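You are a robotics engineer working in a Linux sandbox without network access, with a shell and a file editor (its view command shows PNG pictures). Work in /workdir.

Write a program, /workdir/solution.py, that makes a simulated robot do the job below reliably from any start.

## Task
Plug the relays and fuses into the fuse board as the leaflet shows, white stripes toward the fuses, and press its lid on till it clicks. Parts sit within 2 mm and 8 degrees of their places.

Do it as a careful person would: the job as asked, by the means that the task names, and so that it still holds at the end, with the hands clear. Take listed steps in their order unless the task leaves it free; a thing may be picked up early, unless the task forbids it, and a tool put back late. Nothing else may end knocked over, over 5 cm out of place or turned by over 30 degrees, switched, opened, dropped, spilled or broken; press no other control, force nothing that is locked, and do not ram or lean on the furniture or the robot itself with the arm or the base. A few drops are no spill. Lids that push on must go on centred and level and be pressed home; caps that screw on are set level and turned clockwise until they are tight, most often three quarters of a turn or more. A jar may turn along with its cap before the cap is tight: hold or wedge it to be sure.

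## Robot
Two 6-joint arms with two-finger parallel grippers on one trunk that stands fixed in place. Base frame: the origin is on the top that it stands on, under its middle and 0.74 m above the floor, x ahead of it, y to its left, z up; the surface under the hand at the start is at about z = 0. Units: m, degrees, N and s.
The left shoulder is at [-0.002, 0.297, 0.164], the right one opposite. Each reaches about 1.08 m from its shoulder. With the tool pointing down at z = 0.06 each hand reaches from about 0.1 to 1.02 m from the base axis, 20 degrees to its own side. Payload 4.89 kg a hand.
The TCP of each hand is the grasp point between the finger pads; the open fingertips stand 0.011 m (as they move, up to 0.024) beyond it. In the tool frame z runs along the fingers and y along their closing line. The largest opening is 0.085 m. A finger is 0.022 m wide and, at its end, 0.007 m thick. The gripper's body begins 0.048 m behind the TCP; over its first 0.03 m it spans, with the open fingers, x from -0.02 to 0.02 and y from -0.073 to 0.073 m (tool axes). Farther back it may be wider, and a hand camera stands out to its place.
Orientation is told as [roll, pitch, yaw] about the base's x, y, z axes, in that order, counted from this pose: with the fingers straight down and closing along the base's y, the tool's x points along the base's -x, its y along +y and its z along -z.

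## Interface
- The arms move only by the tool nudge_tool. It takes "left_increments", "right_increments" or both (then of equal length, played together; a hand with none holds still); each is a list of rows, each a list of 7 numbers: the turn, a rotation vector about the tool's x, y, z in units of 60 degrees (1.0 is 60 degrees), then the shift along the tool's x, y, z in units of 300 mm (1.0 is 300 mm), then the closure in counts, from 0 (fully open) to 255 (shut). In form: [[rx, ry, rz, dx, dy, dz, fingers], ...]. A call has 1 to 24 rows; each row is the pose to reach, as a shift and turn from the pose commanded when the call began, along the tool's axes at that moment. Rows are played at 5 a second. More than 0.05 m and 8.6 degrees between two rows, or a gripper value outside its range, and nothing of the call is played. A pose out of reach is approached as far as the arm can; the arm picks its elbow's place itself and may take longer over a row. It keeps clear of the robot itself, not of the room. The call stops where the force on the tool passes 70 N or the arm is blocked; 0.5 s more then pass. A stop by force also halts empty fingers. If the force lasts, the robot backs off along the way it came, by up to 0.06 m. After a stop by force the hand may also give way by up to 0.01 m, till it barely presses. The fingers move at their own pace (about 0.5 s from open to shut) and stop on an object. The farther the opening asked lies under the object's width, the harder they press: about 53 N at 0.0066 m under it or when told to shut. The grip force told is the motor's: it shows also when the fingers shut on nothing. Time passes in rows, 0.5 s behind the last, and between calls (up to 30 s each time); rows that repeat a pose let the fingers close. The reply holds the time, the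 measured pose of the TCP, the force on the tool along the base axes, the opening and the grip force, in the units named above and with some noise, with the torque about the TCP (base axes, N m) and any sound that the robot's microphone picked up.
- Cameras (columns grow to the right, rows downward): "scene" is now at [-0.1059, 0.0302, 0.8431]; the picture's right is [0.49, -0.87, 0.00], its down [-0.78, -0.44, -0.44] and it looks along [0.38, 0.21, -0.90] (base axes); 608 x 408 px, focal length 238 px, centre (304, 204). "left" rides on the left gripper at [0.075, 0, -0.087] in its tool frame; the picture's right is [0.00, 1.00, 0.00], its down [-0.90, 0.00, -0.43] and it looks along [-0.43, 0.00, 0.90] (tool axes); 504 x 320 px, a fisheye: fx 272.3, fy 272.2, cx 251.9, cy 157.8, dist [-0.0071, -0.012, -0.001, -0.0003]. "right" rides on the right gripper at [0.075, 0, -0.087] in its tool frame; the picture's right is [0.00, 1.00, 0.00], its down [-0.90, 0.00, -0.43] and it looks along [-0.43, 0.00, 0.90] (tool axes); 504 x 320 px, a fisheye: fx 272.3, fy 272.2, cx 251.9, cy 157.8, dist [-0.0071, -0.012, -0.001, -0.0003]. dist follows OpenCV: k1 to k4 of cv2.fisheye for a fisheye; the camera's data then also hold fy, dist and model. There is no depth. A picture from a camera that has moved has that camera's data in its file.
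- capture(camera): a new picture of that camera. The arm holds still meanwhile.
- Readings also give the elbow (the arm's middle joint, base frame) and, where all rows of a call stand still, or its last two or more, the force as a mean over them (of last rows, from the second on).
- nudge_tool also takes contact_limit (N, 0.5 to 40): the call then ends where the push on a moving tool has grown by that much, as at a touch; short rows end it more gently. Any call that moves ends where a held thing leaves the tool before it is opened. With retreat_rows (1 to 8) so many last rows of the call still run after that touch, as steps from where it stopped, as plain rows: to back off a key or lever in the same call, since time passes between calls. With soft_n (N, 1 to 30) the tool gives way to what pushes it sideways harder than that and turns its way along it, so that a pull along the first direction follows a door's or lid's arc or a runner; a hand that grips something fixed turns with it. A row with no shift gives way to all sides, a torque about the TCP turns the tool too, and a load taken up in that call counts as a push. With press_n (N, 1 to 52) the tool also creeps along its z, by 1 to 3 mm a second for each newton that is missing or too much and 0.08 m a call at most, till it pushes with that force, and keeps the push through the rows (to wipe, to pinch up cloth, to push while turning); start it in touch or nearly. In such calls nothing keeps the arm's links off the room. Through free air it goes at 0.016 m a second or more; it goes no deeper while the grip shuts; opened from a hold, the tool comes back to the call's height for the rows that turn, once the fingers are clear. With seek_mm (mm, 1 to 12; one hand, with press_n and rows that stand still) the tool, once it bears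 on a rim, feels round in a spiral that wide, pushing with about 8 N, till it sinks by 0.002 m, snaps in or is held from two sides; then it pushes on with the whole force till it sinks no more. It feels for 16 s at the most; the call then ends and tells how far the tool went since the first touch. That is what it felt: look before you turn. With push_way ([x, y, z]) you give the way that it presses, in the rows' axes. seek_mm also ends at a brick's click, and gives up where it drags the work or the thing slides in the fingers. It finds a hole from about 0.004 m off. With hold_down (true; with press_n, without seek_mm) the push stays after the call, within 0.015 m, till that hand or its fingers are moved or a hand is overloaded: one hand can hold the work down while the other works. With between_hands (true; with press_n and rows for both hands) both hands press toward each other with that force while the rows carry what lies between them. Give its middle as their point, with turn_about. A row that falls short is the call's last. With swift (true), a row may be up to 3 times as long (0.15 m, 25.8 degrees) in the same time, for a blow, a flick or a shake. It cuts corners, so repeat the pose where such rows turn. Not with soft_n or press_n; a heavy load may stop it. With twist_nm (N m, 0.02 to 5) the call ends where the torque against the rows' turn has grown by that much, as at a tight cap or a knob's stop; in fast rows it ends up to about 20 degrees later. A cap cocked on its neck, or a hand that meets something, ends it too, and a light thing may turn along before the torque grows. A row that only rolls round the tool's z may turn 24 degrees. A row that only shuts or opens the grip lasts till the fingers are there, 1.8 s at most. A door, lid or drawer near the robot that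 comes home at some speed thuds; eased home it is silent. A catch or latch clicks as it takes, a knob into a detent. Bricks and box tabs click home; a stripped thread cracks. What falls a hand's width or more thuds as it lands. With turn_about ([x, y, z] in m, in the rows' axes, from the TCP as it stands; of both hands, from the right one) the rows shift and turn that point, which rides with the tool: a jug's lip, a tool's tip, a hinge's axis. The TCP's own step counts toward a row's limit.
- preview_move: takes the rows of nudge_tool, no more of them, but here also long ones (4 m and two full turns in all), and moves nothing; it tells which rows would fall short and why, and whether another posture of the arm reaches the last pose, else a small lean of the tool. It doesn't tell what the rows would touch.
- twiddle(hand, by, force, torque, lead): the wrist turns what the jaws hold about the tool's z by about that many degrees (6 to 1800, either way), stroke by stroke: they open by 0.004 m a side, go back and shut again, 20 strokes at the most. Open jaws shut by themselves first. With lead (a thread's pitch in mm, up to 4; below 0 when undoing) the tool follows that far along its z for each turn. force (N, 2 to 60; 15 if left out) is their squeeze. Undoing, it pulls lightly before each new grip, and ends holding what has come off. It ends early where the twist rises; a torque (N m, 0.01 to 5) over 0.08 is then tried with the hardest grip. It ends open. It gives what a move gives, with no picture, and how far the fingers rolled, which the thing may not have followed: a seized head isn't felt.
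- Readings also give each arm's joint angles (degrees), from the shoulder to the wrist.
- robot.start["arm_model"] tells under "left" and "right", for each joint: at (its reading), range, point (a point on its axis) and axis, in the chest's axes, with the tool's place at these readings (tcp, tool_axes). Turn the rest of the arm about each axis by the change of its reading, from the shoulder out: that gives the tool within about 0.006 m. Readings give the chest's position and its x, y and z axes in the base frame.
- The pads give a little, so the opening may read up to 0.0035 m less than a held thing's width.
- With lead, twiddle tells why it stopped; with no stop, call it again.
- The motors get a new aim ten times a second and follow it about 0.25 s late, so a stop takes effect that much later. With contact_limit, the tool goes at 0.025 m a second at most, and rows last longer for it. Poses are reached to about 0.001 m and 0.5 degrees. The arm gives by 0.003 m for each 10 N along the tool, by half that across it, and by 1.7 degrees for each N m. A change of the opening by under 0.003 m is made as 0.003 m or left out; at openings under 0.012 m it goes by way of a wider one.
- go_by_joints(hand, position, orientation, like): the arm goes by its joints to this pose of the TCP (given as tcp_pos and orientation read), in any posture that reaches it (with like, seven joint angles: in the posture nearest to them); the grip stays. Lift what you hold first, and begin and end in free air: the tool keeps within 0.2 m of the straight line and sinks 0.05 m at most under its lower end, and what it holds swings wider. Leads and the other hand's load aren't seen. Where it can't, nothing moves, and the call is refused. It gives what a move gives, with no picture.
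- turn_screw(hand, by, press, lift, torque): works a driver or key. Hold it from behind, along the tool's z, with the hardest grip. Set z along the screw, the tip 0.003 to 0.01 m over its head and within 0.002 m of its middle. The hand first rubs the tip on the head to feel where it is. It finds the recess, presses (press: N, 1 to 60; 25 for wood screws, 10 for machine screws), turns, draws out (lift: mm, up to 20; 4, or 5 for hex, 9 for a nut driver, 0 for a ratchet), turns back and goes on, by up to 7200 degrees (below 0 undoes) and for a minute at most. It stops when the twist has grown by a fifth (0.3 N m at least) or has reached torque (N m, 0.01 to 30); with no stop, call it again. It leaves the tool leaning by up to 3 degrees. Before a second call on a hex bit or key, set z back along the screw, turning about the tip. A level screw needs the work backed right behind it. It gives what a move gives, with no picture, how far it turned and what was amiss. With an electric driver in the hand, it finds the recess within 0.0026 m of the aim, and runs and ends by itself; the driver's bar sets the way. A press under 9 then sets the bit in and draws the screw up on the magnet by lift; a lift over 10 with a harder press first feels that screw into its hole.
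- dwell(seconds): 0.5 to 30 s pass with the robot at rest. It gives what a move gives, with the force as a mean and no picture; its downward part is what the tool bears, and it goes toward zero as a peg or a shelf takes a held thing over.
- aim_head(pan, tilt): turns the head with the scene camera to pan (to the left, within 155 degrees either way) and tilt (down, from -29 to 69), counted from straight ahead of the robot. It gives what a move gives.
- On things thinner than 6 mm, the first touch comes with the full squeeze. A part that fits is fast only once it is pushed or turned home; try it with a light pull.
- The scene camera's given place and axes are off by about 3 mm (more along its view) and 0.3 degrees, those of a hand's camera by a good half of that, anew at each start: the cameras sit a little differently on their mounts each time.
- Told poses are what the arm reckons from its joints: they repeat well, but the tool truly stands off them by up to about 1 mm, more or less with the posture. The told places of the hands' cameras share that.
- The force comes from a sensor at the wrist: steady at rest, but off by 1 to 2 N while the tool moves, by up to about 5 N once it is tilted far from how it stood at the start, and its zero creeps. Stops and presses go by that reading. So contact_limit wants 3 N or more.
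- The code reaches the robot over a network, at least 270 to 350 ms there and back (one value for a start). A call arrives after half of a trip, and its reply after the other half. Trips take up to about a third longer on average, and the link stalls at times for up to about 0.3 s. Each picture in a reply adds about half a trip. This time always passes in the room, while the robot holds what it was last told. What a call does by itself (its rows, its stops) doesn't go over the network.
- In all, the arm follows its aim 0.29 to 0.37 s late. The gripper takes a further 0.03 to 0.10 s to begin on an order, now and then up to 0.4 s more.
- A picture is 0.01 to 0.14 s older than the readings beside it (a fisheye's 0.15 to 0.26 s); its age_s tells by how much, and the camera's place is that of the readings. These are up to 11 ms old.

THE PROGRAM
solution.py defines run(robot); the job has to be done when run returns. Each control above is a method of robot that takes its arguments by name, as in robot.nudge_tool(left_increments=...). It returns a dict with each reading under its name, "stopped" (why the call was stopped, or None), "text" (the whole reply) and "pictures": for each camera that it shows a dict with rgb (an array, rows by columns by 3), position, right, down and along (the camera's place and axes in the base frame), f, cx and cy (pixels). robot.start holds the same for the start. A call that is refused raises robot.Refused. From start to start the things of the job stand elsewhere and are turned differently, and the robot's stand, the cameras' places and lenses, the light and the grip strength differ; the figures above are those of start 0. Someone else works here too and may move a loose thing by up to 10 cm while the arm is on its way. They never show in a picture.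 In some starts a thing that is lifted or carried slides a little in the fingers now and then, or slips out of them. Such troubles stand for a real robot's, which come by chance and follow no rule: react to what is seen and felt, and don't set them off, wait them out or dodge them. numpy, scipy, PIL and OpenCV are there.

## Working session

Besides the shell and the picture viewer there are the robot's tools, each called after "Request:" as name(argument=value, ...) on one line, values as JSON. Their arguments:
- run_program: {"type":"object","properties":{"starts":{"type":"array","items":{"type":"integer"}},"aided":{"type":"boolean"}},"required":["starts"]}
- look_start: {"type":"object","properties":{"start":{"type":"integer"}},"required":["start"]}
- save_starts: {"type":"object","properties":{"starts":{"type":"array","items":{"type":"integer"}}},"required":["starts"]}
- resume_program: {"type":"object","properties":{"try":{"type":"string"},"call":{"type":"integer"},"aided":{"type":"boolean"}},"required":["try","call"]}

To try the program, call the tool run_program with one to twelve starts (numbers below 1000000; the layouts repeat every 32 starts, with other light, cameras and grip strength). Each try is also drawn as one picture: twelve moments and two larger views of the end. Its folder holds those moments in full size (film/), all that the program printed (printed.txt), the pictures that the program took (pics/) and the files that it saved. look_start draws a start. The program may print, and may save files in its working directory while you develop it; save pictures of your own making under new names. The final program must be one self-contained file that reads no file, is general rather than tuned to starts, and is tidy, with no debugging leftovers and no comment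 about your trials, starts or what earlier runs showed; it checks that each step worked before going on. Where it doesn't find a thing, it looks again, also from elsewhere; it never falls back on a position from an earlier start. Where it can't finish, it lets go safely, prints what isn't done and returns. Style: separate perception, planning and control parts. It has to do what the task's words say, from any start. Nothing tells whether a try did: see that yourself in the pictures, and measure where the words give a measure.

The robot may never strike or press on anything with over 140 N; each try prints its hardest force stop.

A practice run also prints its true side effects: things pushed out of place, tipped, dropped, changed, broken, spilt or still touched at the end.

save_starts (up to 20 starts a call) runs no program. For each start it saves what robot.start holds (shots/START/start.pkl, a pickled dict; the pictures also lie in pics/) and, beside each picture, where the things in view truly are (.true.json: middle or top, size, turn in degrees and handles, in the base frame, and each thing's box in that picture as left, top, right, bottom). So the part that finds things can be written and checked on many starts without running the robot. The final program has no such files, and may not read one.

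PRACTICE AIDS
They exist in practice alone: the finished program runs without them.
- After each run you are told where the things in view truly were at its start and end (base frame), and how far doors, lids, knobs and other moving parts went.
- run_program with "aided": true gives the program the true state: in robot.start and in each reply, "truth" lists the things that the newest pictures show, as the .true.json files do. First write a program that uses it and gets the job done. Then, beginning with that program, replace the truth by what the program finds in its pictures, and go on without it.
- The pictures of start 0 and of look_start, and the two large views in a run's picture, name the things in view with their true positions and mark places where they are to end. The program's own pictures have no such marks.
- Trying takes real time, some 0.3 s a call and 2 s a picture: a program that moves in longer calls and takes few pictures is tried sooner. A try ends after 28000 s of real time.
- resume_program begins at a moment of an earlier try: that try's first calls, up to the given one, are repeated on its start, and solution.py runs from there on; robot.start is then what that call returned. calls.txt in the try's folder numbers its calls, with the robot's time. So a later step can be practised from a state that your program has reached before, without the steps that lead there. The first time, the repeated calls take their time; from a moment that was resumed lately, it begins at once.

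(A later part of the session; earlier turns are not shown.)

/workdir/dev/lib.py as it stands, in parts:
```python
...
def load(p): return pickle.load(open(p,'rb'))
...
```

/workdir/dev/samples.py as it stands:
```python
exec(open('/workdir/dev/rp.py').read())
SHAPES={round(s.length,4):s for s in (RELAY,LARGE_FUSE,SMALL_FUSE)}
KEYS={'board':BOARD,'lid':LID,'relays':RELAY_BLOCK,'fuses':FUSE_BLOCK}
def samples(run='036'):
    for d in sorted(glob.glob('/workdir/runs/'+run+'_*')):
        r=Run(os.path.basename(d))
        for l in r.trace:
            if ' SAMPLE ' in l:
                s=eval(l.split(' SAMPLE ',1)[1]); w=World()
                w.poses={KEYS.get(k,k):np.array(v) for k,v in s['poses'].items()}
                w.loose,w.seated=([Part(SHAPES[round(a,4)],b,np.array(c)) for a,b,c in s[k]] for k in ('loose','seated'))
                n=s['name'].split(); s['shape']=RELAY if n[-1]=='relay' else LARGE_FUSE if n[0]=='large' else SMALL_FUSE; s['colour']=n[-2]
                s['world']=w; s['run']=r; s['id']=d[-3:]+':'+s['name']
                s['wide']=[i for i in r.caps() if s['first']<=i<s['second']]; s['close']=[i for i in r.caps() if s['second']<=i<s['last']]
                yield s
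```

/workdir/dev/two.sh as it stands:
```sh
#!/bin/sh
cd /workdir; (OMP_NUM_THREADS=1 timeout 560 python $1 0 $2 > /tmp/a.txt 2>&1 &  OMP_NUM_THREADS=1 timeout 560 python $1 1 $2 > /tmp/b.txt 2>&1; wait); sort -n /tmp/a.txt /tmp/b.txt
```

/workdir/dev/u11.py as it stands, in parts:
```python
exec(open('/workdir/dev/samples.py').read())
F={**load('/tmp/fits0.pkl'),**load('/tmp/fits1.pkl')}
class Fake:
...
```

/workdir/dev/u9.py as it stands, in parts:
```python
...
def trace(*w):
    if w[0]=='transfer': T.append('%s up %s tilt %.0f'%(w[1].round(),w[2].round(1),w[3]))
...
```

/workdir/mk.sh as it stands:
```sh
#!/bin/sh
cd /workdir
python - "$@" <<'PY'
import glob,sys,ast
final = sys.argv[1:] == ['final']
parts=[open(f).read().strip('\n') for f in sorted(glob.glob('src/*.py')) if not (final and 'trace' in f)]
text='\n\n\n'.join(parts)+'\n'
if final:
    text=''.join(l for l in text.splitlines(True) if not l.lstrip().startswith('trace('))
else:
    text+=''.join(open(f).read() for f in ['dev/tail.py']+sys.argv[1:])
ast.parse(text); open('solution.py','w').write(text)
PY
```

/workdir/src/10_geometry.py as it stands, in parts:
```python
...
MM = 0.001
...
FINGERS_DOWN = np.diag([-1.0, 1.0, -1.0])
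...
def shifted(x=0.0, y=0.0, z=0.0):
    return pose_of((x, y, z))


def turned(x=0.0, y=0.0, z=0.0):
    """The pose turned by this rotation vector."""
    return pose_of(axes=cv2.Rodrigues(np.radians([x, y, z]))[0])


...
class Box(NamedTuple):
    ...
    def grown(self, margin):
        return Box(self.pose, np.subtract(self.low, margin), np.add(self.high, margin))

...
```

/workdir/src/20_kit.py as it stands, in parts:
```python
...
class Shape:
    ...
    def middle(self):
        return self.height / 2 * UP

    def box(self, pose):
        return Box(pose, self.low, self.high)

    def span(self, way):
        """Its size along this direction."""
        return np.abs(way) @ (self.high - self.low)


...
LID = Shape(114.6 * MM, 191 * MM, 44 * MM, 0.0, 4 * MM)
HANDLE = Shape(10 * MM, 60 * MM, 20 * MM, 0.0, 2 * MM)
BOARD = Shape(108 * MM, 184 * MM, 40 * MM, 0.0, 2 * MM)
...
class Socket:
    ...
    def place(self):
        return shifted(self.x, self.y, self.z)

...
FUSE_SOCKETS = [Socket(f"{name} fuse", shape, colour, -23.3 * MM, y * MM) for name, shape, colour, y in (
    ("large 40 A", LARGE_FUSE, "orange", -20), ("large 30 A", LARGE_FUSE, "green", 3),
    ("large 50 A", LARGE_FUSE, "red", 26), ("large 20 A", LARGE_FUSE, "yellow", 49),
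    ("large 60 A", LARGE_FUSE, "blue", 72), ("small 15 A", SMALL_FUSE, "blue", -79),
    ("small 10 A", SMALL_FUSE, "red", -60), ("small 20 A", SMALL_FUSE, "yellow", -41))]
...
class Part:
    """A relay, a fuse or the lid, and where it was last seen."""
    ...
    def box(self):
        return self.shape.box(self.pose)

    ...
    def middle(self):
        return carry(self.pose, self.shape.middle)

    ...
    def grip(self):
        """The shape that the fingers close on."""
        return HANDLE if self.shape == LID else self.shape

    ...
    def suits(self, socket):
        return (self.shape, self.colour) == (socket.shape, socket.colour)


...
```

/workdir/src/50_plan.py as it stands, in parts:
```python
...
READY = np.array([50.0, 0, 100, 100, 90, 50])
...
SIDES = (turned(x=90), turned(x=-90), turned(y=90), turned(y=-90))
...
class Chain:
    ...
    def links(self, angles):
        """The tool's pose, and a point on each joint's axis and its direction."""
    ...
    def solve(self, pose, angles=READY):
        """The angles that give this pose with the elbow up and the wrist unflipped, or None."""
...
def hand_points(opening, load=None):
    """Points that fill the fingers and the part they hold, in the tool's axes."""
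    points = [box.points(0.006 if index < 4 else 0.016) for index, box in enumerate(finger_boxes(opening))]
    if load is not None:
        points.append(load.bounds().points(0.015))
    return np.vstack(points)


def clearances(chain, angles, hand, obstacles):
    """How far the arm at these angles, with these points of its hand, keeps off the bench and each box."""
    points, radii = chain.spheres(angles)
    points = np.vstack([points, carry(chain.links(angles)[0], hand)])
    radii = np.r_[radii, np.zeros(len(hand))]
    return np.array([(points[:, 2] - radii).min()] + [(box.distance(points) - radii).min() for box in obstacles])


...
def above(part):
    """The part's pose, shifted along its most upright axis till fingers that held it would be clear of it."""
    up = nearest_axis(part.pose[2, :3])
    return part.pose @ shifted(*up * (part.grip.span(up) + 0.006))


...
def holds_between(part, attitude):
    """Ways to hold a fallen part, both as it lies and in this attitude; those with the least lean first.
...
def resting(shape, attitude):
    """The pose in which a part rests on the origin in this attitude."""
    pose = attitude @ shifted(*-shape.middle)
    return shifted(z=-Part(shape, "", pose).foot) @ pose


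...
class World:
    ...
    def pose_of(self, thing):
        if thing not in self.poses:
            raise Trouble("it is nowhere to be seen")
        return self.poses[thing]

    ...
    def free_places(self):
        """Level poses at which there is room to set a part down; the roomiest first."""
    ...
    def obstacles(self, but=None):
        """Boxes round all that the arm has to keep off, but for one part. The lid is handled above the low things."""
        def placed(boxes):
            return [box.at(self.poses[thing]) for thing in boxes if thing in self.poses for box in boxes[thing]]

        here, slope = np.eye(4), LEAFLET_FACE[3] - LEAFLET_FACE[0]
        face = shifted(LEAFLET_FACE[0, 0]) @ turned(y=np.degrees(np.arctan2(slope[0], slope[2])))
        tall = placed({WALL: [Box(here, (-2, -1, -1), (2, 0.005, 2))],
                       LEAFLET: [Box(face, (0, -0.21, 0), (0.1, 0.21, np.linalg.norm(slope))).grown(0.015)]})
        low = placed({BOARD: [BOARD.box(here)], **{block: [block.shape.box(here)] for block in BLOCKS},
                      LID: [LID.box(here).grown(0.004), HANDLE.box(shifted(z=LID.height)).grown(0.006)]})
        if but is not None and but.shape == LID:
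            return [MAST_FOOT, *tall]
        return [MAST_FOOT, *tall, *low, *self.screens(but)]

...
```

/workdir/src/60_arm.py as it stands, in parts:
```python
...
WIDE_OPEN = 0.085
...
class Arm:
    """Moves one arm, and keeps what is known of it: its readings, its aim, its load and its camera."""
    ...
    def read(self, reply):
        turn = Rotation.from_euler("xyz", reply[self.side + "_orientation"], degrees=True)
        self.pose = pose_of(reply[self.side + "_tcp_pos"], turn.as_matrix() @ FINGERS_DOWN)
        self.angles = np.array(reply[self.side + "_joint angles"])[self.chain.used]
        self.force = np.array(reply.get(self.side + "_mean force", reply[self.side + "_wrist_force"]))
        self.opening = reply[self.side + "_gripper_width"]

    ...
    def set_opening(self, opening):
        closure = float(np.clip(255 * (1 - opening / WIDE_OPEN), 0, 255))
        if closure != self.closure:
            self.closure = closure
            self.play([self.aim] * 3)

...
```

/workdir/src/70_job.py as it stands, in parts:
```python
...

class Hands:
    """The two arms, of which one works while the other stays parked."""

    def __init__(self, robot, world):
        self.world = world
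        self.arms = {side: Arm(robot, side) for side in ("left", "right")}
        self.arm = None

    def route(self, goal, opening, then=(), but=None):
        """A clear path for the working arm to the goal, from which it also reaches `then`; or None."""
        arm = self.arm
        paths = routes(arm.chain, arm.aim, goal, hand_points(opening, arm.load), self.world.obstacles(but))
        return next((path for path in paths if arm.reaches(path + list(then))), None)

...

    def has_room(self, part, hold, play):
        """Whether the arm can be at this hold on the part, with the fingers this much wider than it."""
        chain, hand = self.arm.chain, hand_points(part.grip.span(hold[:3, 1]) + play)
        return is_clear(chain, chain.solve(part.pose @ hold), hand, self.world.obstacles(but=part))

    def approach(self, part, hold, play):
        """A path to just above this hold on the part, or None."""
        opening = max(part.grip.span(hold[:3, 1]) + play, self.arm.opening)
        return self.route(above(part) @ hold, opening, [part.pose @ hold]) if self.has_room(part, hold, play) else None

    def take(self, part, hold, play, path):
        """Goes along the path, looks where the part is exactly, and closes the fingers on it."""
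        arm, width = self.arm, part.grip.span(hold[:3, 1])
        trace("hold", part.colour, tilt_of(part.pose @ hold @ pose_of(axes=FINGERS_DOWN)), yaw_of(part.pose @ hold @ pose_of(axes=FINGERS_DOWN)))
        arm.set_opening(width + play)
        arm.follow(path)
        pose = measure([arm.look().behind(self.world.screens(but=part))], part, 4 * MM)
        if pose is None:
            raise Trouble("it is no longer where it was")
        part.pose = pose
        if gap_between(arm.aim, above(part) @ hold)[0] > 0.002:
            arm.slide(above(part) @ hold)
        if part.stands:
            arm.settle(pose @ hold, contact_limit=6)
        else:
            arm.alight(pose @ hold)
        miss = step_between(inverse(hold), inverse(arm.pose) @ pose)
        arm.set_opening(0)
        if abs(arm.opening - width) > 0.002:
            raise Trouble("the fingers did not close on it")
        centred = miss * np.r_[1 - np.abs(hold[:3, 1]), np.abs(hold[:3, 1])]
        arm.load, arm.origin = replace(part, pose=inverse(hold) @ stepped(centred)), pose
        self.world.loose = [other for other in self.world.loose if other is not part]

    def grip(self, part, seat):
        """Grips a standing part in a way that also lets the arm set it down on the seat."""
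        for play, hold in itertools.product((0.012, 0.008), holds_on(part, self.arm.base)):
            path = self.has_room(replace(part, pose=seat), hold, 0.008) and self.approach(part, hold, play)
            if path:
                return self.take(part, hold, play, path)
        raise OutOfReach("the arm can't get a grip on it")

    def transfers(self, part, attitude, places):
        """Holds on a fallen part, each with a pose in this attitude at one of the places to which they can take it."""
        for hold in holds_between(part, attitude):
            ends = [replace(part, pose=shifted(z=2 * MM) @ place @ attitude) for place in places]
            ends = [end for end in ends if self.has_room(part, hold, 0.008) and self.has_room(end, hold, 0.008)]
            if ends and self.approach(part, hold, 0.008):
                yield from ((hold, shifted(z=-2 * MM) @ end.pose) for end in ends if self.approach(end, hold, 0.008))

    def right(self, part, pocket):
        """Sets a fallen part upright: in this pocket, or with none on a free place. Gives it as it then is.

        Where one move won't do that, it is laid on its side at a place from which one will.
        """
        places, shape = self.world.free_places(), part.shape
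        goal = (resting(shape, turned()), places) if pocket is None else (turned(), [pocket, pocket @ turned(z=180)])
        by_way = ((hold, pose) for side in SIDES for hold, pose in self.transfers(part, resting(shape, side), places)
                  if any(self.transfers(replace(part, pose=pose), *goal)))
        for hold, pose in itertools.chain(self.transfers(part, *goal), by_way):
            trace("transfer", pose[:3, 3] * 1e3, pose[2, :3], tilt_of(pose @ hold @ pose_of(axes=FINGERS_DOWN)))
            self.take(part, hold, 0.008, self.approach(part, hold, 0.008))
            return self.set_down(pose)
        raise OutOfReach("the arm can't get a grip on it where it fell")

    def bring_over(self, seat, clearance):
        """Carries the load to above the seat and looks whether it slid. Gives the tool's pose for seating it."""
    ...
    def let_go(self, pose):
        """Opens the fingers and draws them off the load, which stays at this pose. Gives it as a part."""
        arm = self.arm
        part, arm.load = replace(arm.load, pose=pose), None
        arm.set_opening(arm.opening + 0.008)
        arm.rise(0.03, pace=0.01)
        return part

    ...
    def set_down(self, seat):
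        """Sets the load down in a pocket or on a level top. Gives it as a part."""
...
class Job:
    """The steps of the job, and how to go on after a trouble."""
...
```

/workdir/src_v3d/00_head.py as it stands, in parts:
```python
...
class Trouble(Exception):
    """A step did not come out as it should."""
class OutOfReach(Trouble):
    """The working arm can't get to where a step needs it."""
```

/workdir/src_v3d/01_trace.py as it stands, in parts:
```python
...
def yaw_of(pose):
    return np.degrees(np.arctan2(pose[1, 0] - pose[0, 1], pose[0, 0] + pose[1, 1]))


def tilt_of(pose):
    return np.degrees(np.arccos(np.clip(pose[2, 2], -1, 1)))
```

```bash
cd /workdir; cat > dev/u13.py <<'EOF'
exec(open('/workdir/dev/samples.py').read())
import time
F={**load('/tmp/fits0.pkl'),**load('/tmp/fits1.pkl')}
class Fake:
    def __init__(s,start): s.start=start
Arm.reaches=lambda self,poses: True
want=list(map(int,sys.argv[1:]))
def why(h,w,part,hold):
    a=h.arm.chain.solve(part.pose@hold)
    if a is None: return 'noik'
    c=clearances(h.arm.chain,a,hand_points(part.grip.span(hold[:3,1])+0.008),w.obstacles(but=part))
    return 'OK' if c.min()>0 else '%d=%.0f'%(c.argmin(),c.min()*1e3)
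for n,s in enumerate(samples()):
    if n not in want: continue
    w=s['world']; h=Hands(Fake(s['run'].start),w); part=Part(s['shape'],s['colour'],F[n]); pocket=np.array(s['origin'])
    print(n,s['id'],pocket[:3,3],yaw_of(pocket))
    for side in ('left','right'):
        h.arm=h.arms[side]; h.arm.aim=h.arm.chain.links(READY)[0]; h.arm.opening=0.085
        holds=holds_between(part,turned())
        seat=w.poses[BOARD]@shifted(z=0.04)@[k for k in FUSE_SOCKETS if part.suits(k)][0].place
        print(side,'pocket',[[why(h,w,replace(part,pose=shifted(z=.002)@pocket@turned(z=t)),hold) for hold in holds] for t in (0,180)],
          'seat',[[why(h,w,replace(part,pose=shifted(z=.002)@seat@turned(z=t)),hold) for hold in holds] for t in (0,180)])
        att=resting(part.shape,SIDES[0]); t0=time.time(); P=w.free_places()
        for i in range(0,len(P),8):
            print('   ',P[i][:3,3].round(2),[[why(h,w,replace(part,pose=p@att),hold) for p in P[i:i+8]] for hold in holds])
        print((time.time()-t0)/len(P)/len(holds))
EOF
python dev/u13.py 46 26 | tr -d "'"
```

```text
26 115:small yellow fuse [ 0.088 -0.258  0.018] 0.2672326806741697
left pocket [[OK, OK], [OK, OK]] seat [[10=-2, 10=-2], [OK, OK]]
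    [ 0.27 -0.28  0.  ] [[noik, noik, 3=-71, 3=-87, 3=-29, 10=-28, 0=-20, 0=-20], [noik, noik, 3=-71, 3=-87, 3=-29, 10=-28, OK, OK]]
    [ 0.34 -0.28  0.  ] [[noik, noik, 3=-69, 3=-106, 3=-74, 4=-25, 0=-20, 0=-20], [noik, noik, 3=-69, 3=-106, 3=-74, 4=-25, OK, OK]]
    [ 0.2  -0.28  0.  ] [[noik, noik, 3=-58, 3=-45, 10=-40, 10=-35, 6=-34, 0=-20], [noik, noik, 3=-58, 3=-45, 10=-40, 10=-35, OK, OK]]
    [ 0.27 -0.21  0.  ] [[noik, noik, 3=-86, 3=-68, 7=-25, 1=-35, 0=-20, 0=-20], [noik, noik, 3=-86, 3=-68, 7=-25, 1=-35, OK, OK]]
    [ 0.2  -0.21  0.  ] [[0=-20, noik, 3=-83, 3=-25, 4=-46, 1=-67, 6=-34, 6=-32], [OK, OK, 3=-83, 3=-25, 12=-42, 1=-67, OK, OK]]
    [0.07 0.25 0.02] [[0=-2, noik, noik, noik, noik, noik, 0=-2, 0=-2], [OK, OK, 8=-5, noik, noik, noik, OK, OK]]
    [ 0.06 -0.24  0.02] [[noik, 0=-2, 0=-2, 0=-2, 1=-72, 1=-57, 0=-2, 0=-2], [noik, OK, OK, OK, 1=-72, 1=-57, OK, OK]]
    [ 0.34 -0.21  0.  ] [[noik, noik, 3=-59, 3=-110, 3=-56, 10=-43, 0=-20, 0=-20], [noik, noik, 3=-59, 3=-110, 3=-56, noik, OK, OK]]
    [0.23 0.28 0.04] [[7=-24, 3=-8, noik, noik, noik, noik, noik, 8=-6], [7=-3, 8=-5, 3=-17, 7=-3, noik, noik, noik, 8=-6]]
    [0.06 0.14 0.  ] [[noik, noik, 7=-52, noik, noik, noik, 0=-20, 1=-34], [1=-63, 11=-25, 7=-10, noik, noik, noik, OK, 1=-34]]
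    [0.22 0.14 0.04] [[4=-16, noik, 3=-38, 8=-6, noik, noik, 7=-3, 4=-14], [7=-3, 3=-5, 3=-17, 8=-6, noik, noik, 7=-3, 7=-3]]
    [ 0.06 -0.07  0.  ] [[noik, 0=-20, 4=-46, 4=-46, 1=-28, 1=-58, 1=-26, 0=-20], [OK, 4=-11, 10=-4, 1=-22, 1=-28, 1=-58, 1=-26, OK]]
    [0.06 0.07 0.  ] [[noik, noik, 4=-46, noik, noik, 0=-20, 1=-26, 1=-58], [1=-28, 10=-25, 12=-24, noik, noik, OK, 1=-26, 1=-58]]
0.027241428311054524
right pocket [[2=-12, 2=-12], [noik, noik]] seat [[10=-2, 10=-2], [OK, OK]]
    [ 0.27 -0.28  0.  ] [[noik, 2=-50, noik, 0=-20, 0=-20, 0=-20, noik, noik], [noik, 2=-50, OK, 3=-20, OK, OK, noik, noik]]
    [ 0.34 -0.28  0.  ] [[2=-65, 2=-56, noik, 3=-51, 3=-38, 0=-20, noik, noik], [2=-65, 2=-57, OK, 3=-51, 3=-16, OK, noik, noik]]
    [ 0.2  -0.28  0.  ] [[noik, noik, noik, 0=-20, 0=-20, 6=-34, noik, noik], [noik, 2=-39, OK, OK, OK, OK, noik, noik]]
    [ 0.27 -0.21  0.  ] [[noik, 0=-20, noik, noik, 0=-20, 0=-20, noik, noik], [noik, OK, 3=-10, 3=-39, OK, OK, noik, noik]]
    [ 0.2  -0.21  0.  ] [[noik, 0=-20, noik, noik, 4=-46, 0=-20, noik, noik], [noik, OK, OK, OK, 4=-2, OK, noik, noik]]
    [0.07 0.25 0.02] [[1=-64, 7=-39, 7=-50, 0=-2, noik, 0=-2, 0=-2, 1=-51], [1=-64, OK, 8=-5, OK, noik, OK, OK, 1=-51]]
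    [ 0.06 -0.24  0.02] [[noik, noik, noik, noik, 0=-2, 0=-2, 0=-2, noik], [noik, noik, OK, OK, OK, OK, OK, noik]]
    [ 0.34 -0.21  0.  ] [[2=-20, 0=-20, noik, 3=-92, 3=-47, 0=-20, noik, noik], [2=-20, 2=-0, 3=-10, 3=-92, 3=-47, 3=-5, noik, noik]]
    [0.23 0.28 0.04] [[7=-24, 3=-41, 3=-60, noik, noik, 7=-3, 7=-3, 1=-15], [7=-3, 3=-41, 3=-60, noik, noik, 7=-3, 7=-3, 1=-15]]
    [0.06 0.14 0.  ] [[1=-63, 4=-46, 7=-52, 7=-23, noik, 0=-20, 0=-20, 1=-44], [1=-63, 11=-25, 7=-10, 7=-4, 5=-2, 5=-4, OK, 1=-44]]
    [0.22 0.14 0.04] [[4=-16, 7=-3, 3=-58, noik, 7=-24, 8=-5, 7=-3, 1=-40], [7=-3, 7=-3, 3=-59, 3=-39, 7=-3, 8=-5, 7=-3, 1=-40]]
    [ 0.06 -0.07  0.  ] [[noik, noik, 4=-46, noik, noik, 1=-58, 1=-26, 0=-20], [noik, noik, 10=-4, 1=-22, 1=-28, 1=-58, 1=-26, OK]]
    [0.06 0.07 0.  ] [[1=-28, 4=-46, 4=-46, 7=-27, noik, 0=-20, 1=-26, 1=-58], [1=-28, 10=-25, 12=-24, 4=-11, OK, OK, 1=-26, 1=-58]]
0.02628357020708231
46 118:small yellow fuse [ 0.099 -0.207  0.018] 26.435344261569174
left pocket [[OK, OK], [OK, noik]] seat [[11=-2, 11=-2], [OK, OK]]
    [0.06 0.28 0.  ] [[5=-34, noik, noik, noik, noik, noik, 0=-20, 0=-20], [OK, OK, 7=-3, noik, noik, noik, noik, OK]]
    [ 0.2  -0.28  0.  ] [[noik, noik, 3=-91, 3=-29, 12=-45, 6=-34, 6=-34, 0=-20], [noik, noik, 3=-91, 3=-20, 12=-45, 4=-24, OK, OK]]
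    [0.13 0.28 0.  ] [[5=-34, noik, noik, noik, noik, noik, noik, 0=-20], [OK, 7=-19, 8=-31, 7=-19, noik, noik, noik, OK]]
    [0.34 0.07 0.  ] [[3=-28, noik, 3=-41, 0=-20, 0=-20, noik, 0=-20, 4=-22], [3=-21, 3=-70, 3=-41, 3=-12, 7=-8, noik, 7=-13, 9=-12]]
    [0.06 0.21 0.  ] [[5=-26, noik, noik, noik, noik, noik, 0=-20, 0=-20], [1=-11, 5=-4, 7=-3, noik, noik, noik, OK, 5=-4]]
    [0.09 0.12 0.02] [[1=-30, noik, 7=-9, 7=-20, noik, noik, 0=-2, 1=-47], [1=-30, OK, OK, OK, noik, noik, OK, 1=-47]]
    [0.26 0.17 0.04] [[7=-3, noik, noik, 8=-6, noik, noik, noik, 7=-3], [7=-3, 7=-3, 7=-3, 8=-5, noik, noik, noik, 7=-3]]
    [0.26 0.31 0.04] [[7=-24, 8=-6, noik, noik, 7=-3, noik, noik, 8=-6], [7=-3, 8=-6, 7=-3, 7=-3, 7=-3, noik, noik, 8=-6]]
    [ 0.06 -0.2   0.02] [[noik, 0=-2, 0=-2, 4=-42, 1=-62, 1=-57, 0=-2, 0=-2], [OK, OK, OK, OK, 1=-62, 1=-57, OK, OK]]
    [ 0.2  -0.21  0.  ] [[0=-20, noik, 3=-69, 0=-20, 4=-46, 1=-67, 6=-34, 0=-20], [3=-3, 3=-82, 3=-62, 4=-11, 7=-31, 1=-67, OK, OK]]
    [ 0.06 -0.07  0.  ] [[noik, 0=-20, 4=-46, 4=-39, 5=-32, 1=-58, 1=-26, 0=-20], [6=-2, 4=-11, 10=-24, 12=-22, 1=-28, 1=-58, 1=-26, OK]]
0.023476654833013363
right pocket [[OK, OK], [noik, noik]] seat [[11=-2, 11=-2], [noik, noik]]
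    [0.06 0.28 0.  ] [[1=-71, 0=-20, 7=-29, 0=-20, noik, 0=-20, 0=-20, 1=-36], [noik, 9=-1, 7=-3, OK, noik, OK, OK, 1=-36]]
    [ 0.2  -0.28  0.  ] [[noik, noik, noik, 3=-29, 4=-32, 6=-34, noik, noik], [noik, 3=-38, 3=-68, 3=-28, OK, OK, noik, noik]]
    [0.13 0.28 0.  ] [[9=-46, 7=-52, 7=-52, noik, noik, 0=-20, 0=-20, 1=-36], [9=-46, 7=-19, 8=-31, noik, noik, OK, OK, 1=-36]]
    [0.34 0.07 0.  ] [[3=-64, 3=-107, 3=-83, noik, 0=-20, 7=-52, 1=-43, 10=-34], [3=-64, 3=-107, 3=-83, 3=-15, 7=-8, 7=-10, 1=-43, noik]]
    [0.06 0.21 0.  ] [[1=-63, 0=-20, 7=-29, 0=-20, noik, 0=-20, 0=-20, 1=-65], [1=-63, 5=-4, 7=-3, OK, OK, OK, OK, 1=-65]]
    [0.09 0.12 0.02] [[1=-32, 4=-42, 7=-9, 7=-20, noik, 0=-2, 0=-2, 1=-55], [1=-31, OK, OK, OK, OK, OK, OK, 1=-55]]
    [0.26 0.17 0.04] [[3=-9, 3=-43, 3=-52, noik, 7=-24, 8=-6, 7=-3, 1=-34], [3=-9, 3=-43, 3=-51, 8=-6, 7=-3, 8=-6, 7=-3, 1=-34]]
    [0.26 0.31 0.04] [[7=-24, 3=-36, 7=-3, noik, noik, noik, 7=-3, 8=-5], [7=-3, 3=-36, 7=-3, noik, noik, noik, 7=-3, 8=-6]]
    [ 0.06 -0.2   0.02] [[noik, noik, 0=-2, noik, 1=-14, 0=-2, 0=-2, noik], [noik, noik, OK, OK, 1=-14, OK, OK, noik]]
    [ 0.2  -0.21  0.  ] [[noik, 3=-67, noik, noik, 4=-46, 0=-20, noik, noik], [noik, 3=-44, 3=-76, 3=-22, 10=-29, 4=-11, noik, noik]]
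    [ 0.06 -0.07  0.  ] [[noik, noik, 4=-46, noik, noik, 1=-58, 1=-26, 0=-20], [noik, noik, 10=-24, 12=-22, 1=-28, 1=-58, 1=-26, OK]]
0.03531554476781325
```

```bash
cd /workdir; grep -n "def grip" -A32 src_v3d/70_job.py | head -60
```

```text
69:    def grip(self, part, seat):
70-        """Grips a standing part in a way that also lets the arm set it down on the seat."""
71-        arm = self.arm
72-        grip = HANDLE if part.shape == LID else part.shape
73-        above, obstacles = shifted(z=grip.height + 0.006), self.world.obstacles(but=part)
74-        for opening, hold in itertools.product((grip.length + 0.012, grip.length + 0.008), holds_on(part, arm.base)):
75-            ends = [(part.pose @ hold, opening), (seat @ hold, grip.length + 0.008)]
76-            if all(is_clear(arm.chain, arm.chain.solve(pose), hand_points(width), obstacles) for pose, width in ends):
77-                path = self.route(part.pose @ above @ hold, max(opening, arm.opening), [part.pose @ hold])
78-                if path is not None:
79-                    break
80-        else:
81-            raise OutOfReach("the arm can't get a grip on it")
82-        trace("hold", part.colour, tilt_of(hold @ pose_of(axes=FINGERS_DOWN)), yaw_of(hold @ pose_of(axes=FINGERS_DOWN)))
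83-        arm.set_opening(opening)
84-        arm.follow(path)
85-        pose = measure([arm.look().behind(self.world.screens(but=part))], part, 4 * MM)
86-        if pose is None:
87-            raise Trouble("it is no longer where it was")
88-        part.pose = pose
89-        if gap_between(arm.aim, pose @ above @ hold)[0] > 0.002:
90-            arm.slide(pose @ above @ hold)
91-        arm.settle(pose @ hold, contact_limit=6)
92-        miss = step_between(inverse(hold), inverse(arm.pose) @ pose)
93-        arm.set_opening(0)
94-        if abs(arm.opening - grip.length) > 0.002:
95-            raise Trouble("the fingers did not close on it")
96-        arm.load, arm.origin = replace(part, pose=inverse(hold) @ stepped(miss * [0, 1, 1, 1, 0, 0])), pose
97-        self.world.loose = [other for other in self.world.loose if other is not part]
98-
99-    def bring_over(self, seat, clearance):
100-        """Carries the load to above the seat and looks whether it slid. Gives the tool's pose for seating it."""
101-        arm = self.arm
--
315:        def grip():
316-            seat = self.hands.arm.board @ socket.place
317-            if not part.shape.keyed and part.pose[:3, 0] @ seat[:3, 0] < 0:
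318-                part.pose = part.pose @ turned(z=180)
319-            self.hands.grip(part, seat)
320-
321-        part = self.find_in_socket(socket) or (self.find_lid() if socket.shape == LID else self.find_in_block(socket))
322-        self.with_either_arm(part.pose, grip)
323-        self.world.seat(self.hands.plug(socket))
324-
325-    def attempt(self, name, step, *arguments):
326-        """Does a step. After a trouble it frees the hand, looks anew at the bench and tries again."""
327-        trace("step", name)
328-        for retries in range(len(LOOK_TURNS)):
329-            self.retries = retries
330-            try:
331-                if self.muddled:
332-                    self.hands.clear()
333-                    self.survey()
334-                    self.muddled = False
335-                step(*arguments)
336-                return True
337-            except (Trouble, self.robot.Refused) as trouble:
338-                trace("TROUBLE", trouble)
339-                self.muddled, reason = True, trouble
340-        print(f"Not done: {name} ({reason}).")
```

```bash
cd /workdir; python - <<'EOF'
p='src/70_job.py'; s=open(p).read()
a=s.index('    def approach(self'); b=s.index('    def take(self')
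s=s[:a]+'''    def approach(self, part, hold, play=SNUG):
        """A path to just above this hold on the part, or None."""
        if not self.has_room(part, hold, play):
            return None
        return self.route(above(part) @ hold, part.grip.span(hold[:3, 1]) + play, [part.pose @ hold])

'''+s[b:]
s=s.replace('def has_room(self, part, hold, play):','def has_room(self, part, hold, play=SNUG):')
s=s.replace('itertools.product((0.012, 0.008), holds_on','itertools.product((ROOMY, SNUG), holds_on')
s=s.replace('self.has_room(replace(part, pose=seat), hold, 0.008) and','self.has_room(replace(part, pose=seat), hold) and')
s=s.replace('arm.set_opening(arm.opening + 0.008)','arm.set_opening(arm.opening + SNUG)')
s=s.replace('''class Hands:
''','''ROOMY, SNUG = 0.012, 0.008  # how much wider than a part the fingers are opened


class Hands:
''')
a=s.index('    def transfers(self'); b=s.index('    def bring_over(self')
s=s[:a]+'''    def transfers(self, part, attitude, places):
        """Holds on a fallen part, each with the part as they can hold it in this attitude just over one of the places."""
        for hold in holds_between(part, attitude):
            if self.approach(part, hold):
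                ends = (replace(part, pose=shifted(z=HOVER) @ place @ attitude) for place in places)
                yield from ((hold, end) for end in ends if self.has_room(end, hold))

    def right(self, part, pocket):
        """Sets a fallen part upright: in this pocket, or with none on a free place. Gives it as it then is.

        Where one move won't do that, it is laid on its side at a place from which one will.
        """
        places, shape = self.world.free_places(), part.shape
        goal = (resting(shape, turned()), places) if pocket is None else (turned(), [pocket, pocket @ turned(z=180)])
        by_way = ((hold, end) for side in SIDES for hold, end in self.transfers(part, resting(shape, side), places)
                  if any(self.transfers(end, *goal)))
        for hold, end in itertools.chain(self.transfers(part, *goal), by_way):
            if self.approach(end, hold):
                trace("transfer", end.pose[:3, 3] * 1e3, end.pose[2, :3], tilt_of(end.pose @ hold @ pose_of(axes=FINGERS_DOWN)))
                self.take(part, hold, SNUG, self.approach(part, hold))
                return self.set_down(shifted(z=-HOVER) @ end.pose)
        raise OutOfReach("the arm can't get a grip on it where it fell")

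'''+s[b:]
s=s.replace('''ROOMY, SNUG = 0.012, 0.008  # how much wider than a part the fingers are opened
''','''ROOMY, SNUG = 0.012, 0.008  # how much wider than a part the fingers are opened
HOVER = 2 * MM
''')
open(p,'w').write(s)
p='src/50_plan.py'; s=open(p).read()
s=s.replace('LID: [LID.box(here).grown(0.004), HANDLE','LID: [LID.box(here).grown((0.004, 0.004, 0)), HANDLE')
open(p,'w').write(s)
EOF
sed -i 's/timeout 560/timeout 1500/g' dev/two.sh; dev/two.sh dev/u9.py 2>&1 | cut -c1-260
```

```text
Still running in the background as job /tmp/bash_jobs.1000/bd19cf321985 (pid 9727).
```

```bash
cd /workdir; cat > dev/e2e.py <<'EOF'

# ---- injected drops (development only)
_RNG = np.random.default_rng()
_CUR = {}
_CHANCE = __CHANCE__
def inject_drop(self, goal, share):
    arm = self.arm
    path = self.route(goal, arm.opening, but=arm.load)
    k = min(int(share * (len(path) - 2)), 19)
    path = path[:k + 3]
    rows = arm.rows(path + path[-1:] * 2)
    arm.closure = float(255 * (1 - (arm.opening + 0.012) / WIDE_OPEN))
    for row in rows[arm.side + '_increments'][k:]: row[6] = arm.closure
    arm.read(arm.robot.nudge_tool(**rows)); arm.aim = path[-1]
    trace('INJECT drop', arm.load.colour, arm.load.shape.length, share, k, path[k][:3, 3])
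_travel = Hands.travel
def travel(self, goal):
    if self.arm.load is None or not _CUR.get('drop'):
        return _travel(self, goal)
    _CUR['drop'] = False
    inject_drop(self, goal, _RNG.uniform(0.15, 0.95))
    raise Trouble('injected')
Hands.travel = travel
_fill = Job.fill
def fill(self, socket):
    if not self.retries:
        _CUR['drop'] = socket.shape != LID and _RNG.uniform() < _CHANCE
    _fill(self, socket)
    trace('SEATED', socket.name, self.retries)
Job.fill = fill
EOF
cat > dev/mke2e.sh <<'EOF'
#!/bin/sh
cd /workdir; sed "s/__CHANCE__/$1/" dev/e2e.py > tmp/e2e_now.py; ./mk.sh tmp/e2e_now.py
EOF
chmod +x dev/mke2e.sh
```

```text
(no output)
```

```bash
sort -n /tmp/a.txt /tmp/b.txt | cut -c1-250; top -bn1 | head -12
```

```text
0 113:black relay [-0.002, 0.154, 0.014] 90 12 ['[259. 132.  57.] up [0. 0. 1.] tilt 60', 'pick 30'] [3] 11 s
1 113:green relay [0.333, 0.031, 0.014] 90 12 ['[ 270. -280.   13.] up [0. 0. 1.] tilt 45', 'pick 45'] [3] 6 s
3 113:large orange fuse [0.029, -0.176, 0.033] 90 14 ['[  34. -179.   20.] up [0. 0. 1.] tilt 45', 'pick 45'] [3] 4 s
5 113:large red fuse [0.01, -0.093, 0.004] 90 14 ['[ 270. -269.    6.] up [0. 1. 0.] tilt 15', 'pick 15', '[  13. -147.   20.] up [0. 0. 1.] tilt 60', 'pick 30'] [7] 12 s
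7 113:large blue fuse [0.082, -0.067, 0.004] 90 14 ['left NO', 'right NO'] [0] 10 s
10 114:green relay [0.014, 0.257, 0.014] 90 12 ['[ 209. -266.   31.] up [0. 0. 1.] tilt 60', 'pick 30'] [3] 8 s
11 114:black relay [0.184, 0.18, 0.014] 90 13 ['right NO', 'left NO'] [0] 11 s
12 114:large orange fuse [0.176, -0.238, 0.022] 90 11 ['[  71. -210.    6.] up [ 0. -1.  0.] tilt 0', 'pick 0', '[ 181. -243.   20.] up [ 0. -0.  1.] tilt 45', 'pick 45'] [13] 16 s
19 115:black relay stands
22 115:black relay [0.13, 0.191, 0.014] 90 13 ['right NO', 'left NO'] [0] 15 s
23 115:large green fuse [0.059, -0.075, 0.004] 90 12 ['[ 211. -280.    6.] up [0. 1. 0.] tilt 30', 'pick 30', '[  88. -296.   20.] up [ 0. -0.  1.] tilt 30', 'pick 60'] [41] 53 s
24 115:large red fuse [0.058, -0.183, 0.033] 90 12 ['[  27. -182.   20.] up [ 0. -0.  1.] tilt 45', 'pick 45'] [3] 6 s
25 115:small red fuse [0.189, -0.19, 0.003] 90 12 ['[ 276. -280.    5.] up [0. 1. 0.] tilt 0', 'pick 0', '[  28. -297.   20.] up [-0. -0.  1.] tilt 30', 'pick 60'] [7] 11 s
26 115:small yellow fuse [0.123, -0.142, 0.003] 90 13 ['[ 276. -280.    5.] up [0. 1. 0.] tilt 0', 'pick 0', '[  88. -258.   20.] up [-0. -0.  1.] tilt 30', 'pick 60'] [7] 13 s
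27 116:black relay [0.159, 0.134, 0.014] 90 13 ['[ 270. -293.   16.] up [-1.  0.  0.] tilt 0', 'pick 0', '[ 270. -280.   13.] up [0. 0. 1.] tilt 60', 'pick 30'] [7] 11 s
28 116:grey relay stands
29 116:green relay [0.095, -0.024, 0.014] 90 13 ['[ 270. -293.   16.] up [1. 0. 0.] tilt 15', 'pick 15', '[ 156. -242.   31.] up [0. 0. 1.] tilt 60', 'pick 30'] [7] 20 s
31 116:large red fuse [0.09, 0.011, 0.004] 90 12 ['left NO', 'right NO'] [0] 6 s
32 116:large yellow fuse [0.297, -0.158, 0.017] 180 12 ['left NO', 'right NO'] [0] 5 s
33 116:large blue fuse [-0.004, -0.089, 0.004] 90 12 ['[ 120. -253.   20.] up [ 0. -0.  1.] tilt 45', 'pick 45'] [3] 2 s
34 116:small blue fuse [0.261, -0.228, 0.009] 180 12 ['[  56. -214.    5.] up [0. 1. 0.] tilt 60', 'pick 30', '[ 276. -280.    5.] up [0. 1. 0.] tilt 0', 'pick 0', '[ 202. -202.   20.] up [ 0. -0.  1.] tilt 30', 'pick 60'] [11] 15 s
35 116:small red fuse [0.107, -0.296, 0.021] 90 12 ['[ 276. -280.    5.] up [ 0. -1.  0.] tilt 0', 'pick 0', '[ 108. -290.   20.] up [ 0. -0.  1.] tilt 30', 'pick 60'] [7] 9 s
36 117:grey relay stands
37 117:green relay stands
40 118:black relay [0.259, 0.113, 0.019] 180 10 ['[ 47. 280.  16.] up [-1.  0.  0.] tilt 45', 'pick 45', '[ 60. 280.  13.] up [0. 0. 1.] tilt 45', 'pick 45'] [7] 11 s
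42 118:large red fuse [0.035, -0.079, 0.004] 90 10 ['[ 200. -291.    6.] up [ 0. -1.  0.] tilt 15', 'pick 15', '[  12. -165.   20.] up [-0. -0.  1.] tilt 45', 'pick 45'] [7] 9 s
46 118:small yellow fuse [0.161, -0.184, 0.003] 90 11 ['[ 206. -280.    5.] up [0. 1. 0.] tilt 0', 'pick 0', '[  99. -207.   20.] up [-0. -0.  1.] tilt 30', 'pick 60'] [7] 11 s
top - 01:00:39 up 18:45,  0 users,  load average: 1.10, 1.07, 1.20
Tasks: 86 total, 2 running, 84 sleep, 0 d-sleep, 0 stopped, 0 zombie
%Cpu(s): 51.1 us,  2.2 sy,  0.0 ni, 40.0 id,  0.0 wa,  0.0 hi,  2.2 si,  4.4 st 
MiB Mem :   3984.7 total,   3353.8 free,    638.9 used,    225.6 buff/cache     
MiB Swap:      0.0 total,      0.0 free,      0.0 used.   3345.8 avail Mem 

  PID USER      PR  NI    VIRT    RES    SHR S  %CPU  %MEM     TIME+ COMMAND
 9737 agent     20   0  647504 332140  53708 R  99.0   8.1  17:26.06 python3.13
 8802 root      20   0       0      0      0 I   4.7   0.0   0:59.98 kdamond.0
    1 root      10 -10   68672  14024   9916 S   0.0   0.3   8:15.35 process_a+
    2 root      20   0       0      0      0 S   0.0   0.0   0:00.02 kthreadd
    3 root      20   0       0      0      0 S   0.0   0.0   0:00.00 pool_work+
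```

```bash
kill -INT 9737; sleep 2; tail -30 /tmp/a.txt /tmp/b.txt | grep -v "^[0-9]" | cut -c1-200
```

```text
tail: option used in invalid context -- 3
```

```bash
grep -v "^[0-9]" /tmp/b.txt | cut -c1-200 | head -40; pgrep -fa u9.py; pkill -f u9.py; cd /workdir; cat > dev/u14.py <<'EOF'
exec(open('/workdir/dev/samples.py').read())
import time
F={**load('/tmp/fits0.pkl'),**load('/tmp/fits1.pkl')}
class Fake:
    def __init__(s,start): s.start=start
Arm.reaches=lambda self,poses: True
_ap=Hands.approach
def ap(self,part,hold,play=SNUG):
    t=time.time(); r=_ap(self,part,hold,play)
    if time.time()-t>0.1: print('approach',part.middle.round(3),round(tilt_of(part.pose@hold@pose_of(axes=FINGERS_DOWN))),r is not None,'%.1f'%(time.time()-t),flush=True)
    return r
Hands.approach=ap
for n,s in enumerate(samples()):
    if n!=43: continue
    h=Hands(Fake(s['run'].start),s['world']); part=Part(s['shape'],s['colour'],F[n])
    h.take=lambda part,hold,play,path: print('TAKE')
    h.set_down=lambda pose: Part(part.shape,part.colour,pose)
    h.arm=h.arms['left']; h.arm.aim=h.arm.chain.links(READY)[0]; h.arm.opening=0.085
    while not part.stands: part=h.right(part,np.array(s['origin'])); print(part.middle,part.pose[2,:3],flush=True)
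EOF
timeout 120 python dev/u14.py | head -50
```

```text
9731 /bin/sh dev/two.sh dev/u9.py
9733 /bin/sh dev/two.sh dev/u9.py
9734 timeout 1500 python dev/u9.py 0
approach [ 0.137 -0.04   0.044] 15 True 0.4
approach [ 0.2   -0.28   0.006] 45 True 0.5
approach [ 0.2   -0.28   0.006] 30 True 0.5
approach [ 0.2   -0.28   0.006] 30 True 0.5
approach [ 0.2   -0.28   0.006] 15 True 0.4
approach [ 0.137 -0.04   0.044] 15 True 0.4
TAKE
[ 0.2   -0.28   0.004] [ 0. -1.  0.]
approach [ 0.2   -0.28   0.004] 45 True 0.5
approach [ 0.2   -0.28   0.004] 30 True 0.5
approach [ 0.2   -0.28   0.004] 30 True 0.5
approach [ 0.2   -0.28   0.004] 0 True 0.6
approach [ 0.2   -0.28   0.006] 45 True 0.5
approach [ 0.2   -0.28   0.006] 30 True 0.5
approach [ 0.2   -0.28   0.006] 30 True 0.5
approach [ 0.2   -0.28   0.006] 0 True 0.6
approach [ 0.2   -0.28   0.004] 0 True 0.9
TAKE
[ 0.2   -0.28   0.004] [ 0. -1.  0.]
approach [ 0.2   -0.28   0.004] 45 True 0.5
approach [ 0.2   -0.28   0.004] 30 True 0.6
approach [ 0.2   -0.28   0.004] 30 True 0.8
approach [ 0.046 -0.233  0.031] 60 False 0.1
approach [ 0.2   -0.28   0.004] 0 True 0.4
approach [ 0.2   -0.28   0.006] 45 True 0.5
approach [ 0.2   -0.28   0.006] 30 True 0.5
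approach [ 0.2   -0.28   0.006] 30 True 0.5
approach [ 0.2   -0.28   0.006] 0 True 0.4
approach [ 0.2   -0.28   0.004] 0 True 0.5
TAKE
[ 0.2   -0.28   0.004] [ 0. -1.  0.]
approach [ 0.2   -0.28   0.004] 45 True 0.6
approach [ 0.2   -0.28   0.004] 30 True 0.5
approach [ 0.2   -0.28   0.004] 30 True 0.5
approach [ 0.2   -0.28   0.004] 0 True 0.5
approach [ 0.2   -0.28   0.006] 45 True 0.5
approach [ 0.2   -0.28   0.006] 30 True 0.5
approach [ 0.2   -0.28   0.006] 30 True 0.5
approach [ 0.2   -0.28   0.006] 0 True 0.4
approach [ 0.2   -0.28   0.004] 0 True 0.4
TAKE
[ 0.2   -0.28   0.004] [ 0. -1.  0.]
approach [ 0.2   -0.28   0.004] 45 True 0.5
approach [ 0.2   -0.28   0.004] 30 True 0.5
approach [ 0.2   -0.28   0.004] 30 True 0.5
approach [ 0.2   -0.28   0.004] 0 True 0.4
approach [ 0.2   -0.28   0.006] 45 True 0.5
approach [ 0.2   -0.28   0.006] 30 True 0.5
approach [ 0.2   -0.28   0.006] 30 True 0.5
approach [ 0.2   -0.28   0.006] 0 True 0.5Traceback (most recent call last):
  File "/workdir/dev/u14.py", line 19, in <module>
    while not part.stands: part=h.right(part,np.array(s['origin'])); print(part.middle,part.pose[2,:3],flush=True)
                                ~~~~~~~^^^^^^^^^^^^^^^^^^^^^^^^^^^^
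  File "all", line 1508, in right
  File "/workdir/dev/u14.py", line 10, in ap
    if time.time()-t>0.1: print('approach',part.middle.round(3),round(tilt_of(part.pose@hold@pose_of(axes=FINGERS_DOWN))),r is not None,'%.1f'%(time.time()-t),flush=True)
                          ~~~~~^^^^^^^^^^^^^^^^^^^^^^^^^^^^^^^^^^^^^^^^^^^^^^^^^^^^^^^^^^^^^^^^^^^^^^^^^^^^^^^^^^^^^^^^^^^^^^^^^^^^^^^^^^^^^^^^^^^^^^^^^^^^^^^^^^^^^^^^^^^
BrokenPipeError: [Errno 32] Broken pipe
Exception ignored on flushing sys.stdout:
BrokenPipeError: [Errno 32] Broken pipe
```

```bash
cd /workdir; python - <<'EOF'
p='src/70_job.py'; s=open(p).read()
a=s.index('    def transfers(self'); b=s.index('    def bring_over(self')
s=s[:a]+'''    def transfers(self, part, attitude, places):
        """Holds on a fallen part, each with where they can take it: in this attitude, just over one of the places."""
        for hold in holds_between(part, attitude):
            if self.approach(part, hold):
                ends = (replace(part, pose=shifted(z=HOVER) @ place @ attitude) for place in places)
                yield from ((hold, end) for end in ends if self.approach(end, hold))

    def right(self, part, pocket):
        """Sets a fallen part upright: in this pocket, or with none on a free place. Gives it as it then is.

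        Where one move won't do that, it is laid on its side at a place from which one will.
        """
        places, shape = self.world.free_places(), part.shape
        goal = (resting(shape, turned()), places) if pocket is None else (turned(), [pocket, pocket @ turned(z=180)])
        by_way = ((hold, end) for side in SIDES for hold, end in self.transfers(part, resting(shape, side), places)
                  if any(self.transfers(end, *goal)))
        for hold, end in itertools.chain(self.transfers(part, *goal), by_way):
            trace("transfer", end.pose[:3, 3] * 1e3, end.pose[2, :3], tilt_of(end.pose @ hold @ pose_of(axes=FINGERS_DOWN)))
            self.take(part, hold, SNUG, self.approach(part, hold))
            return self.set_down(shifted(z=-HOVER) @ end.pose)
        raise OutOfReach("the arm can't get a grip on it where it fell")

'''+s[b:]
open(p,'w').write(s)
EOF
timeout 300 python dev/u14.py | grep -v "^approach" | head; dev/mke2e.sh 0.5
```

```text
TAKE
[ 0.2   -0.28   0.004] [ 0. -1.  0.]
TAKE
[ 0.046 -0.233  0.029] [-0. -0.  1.]
```

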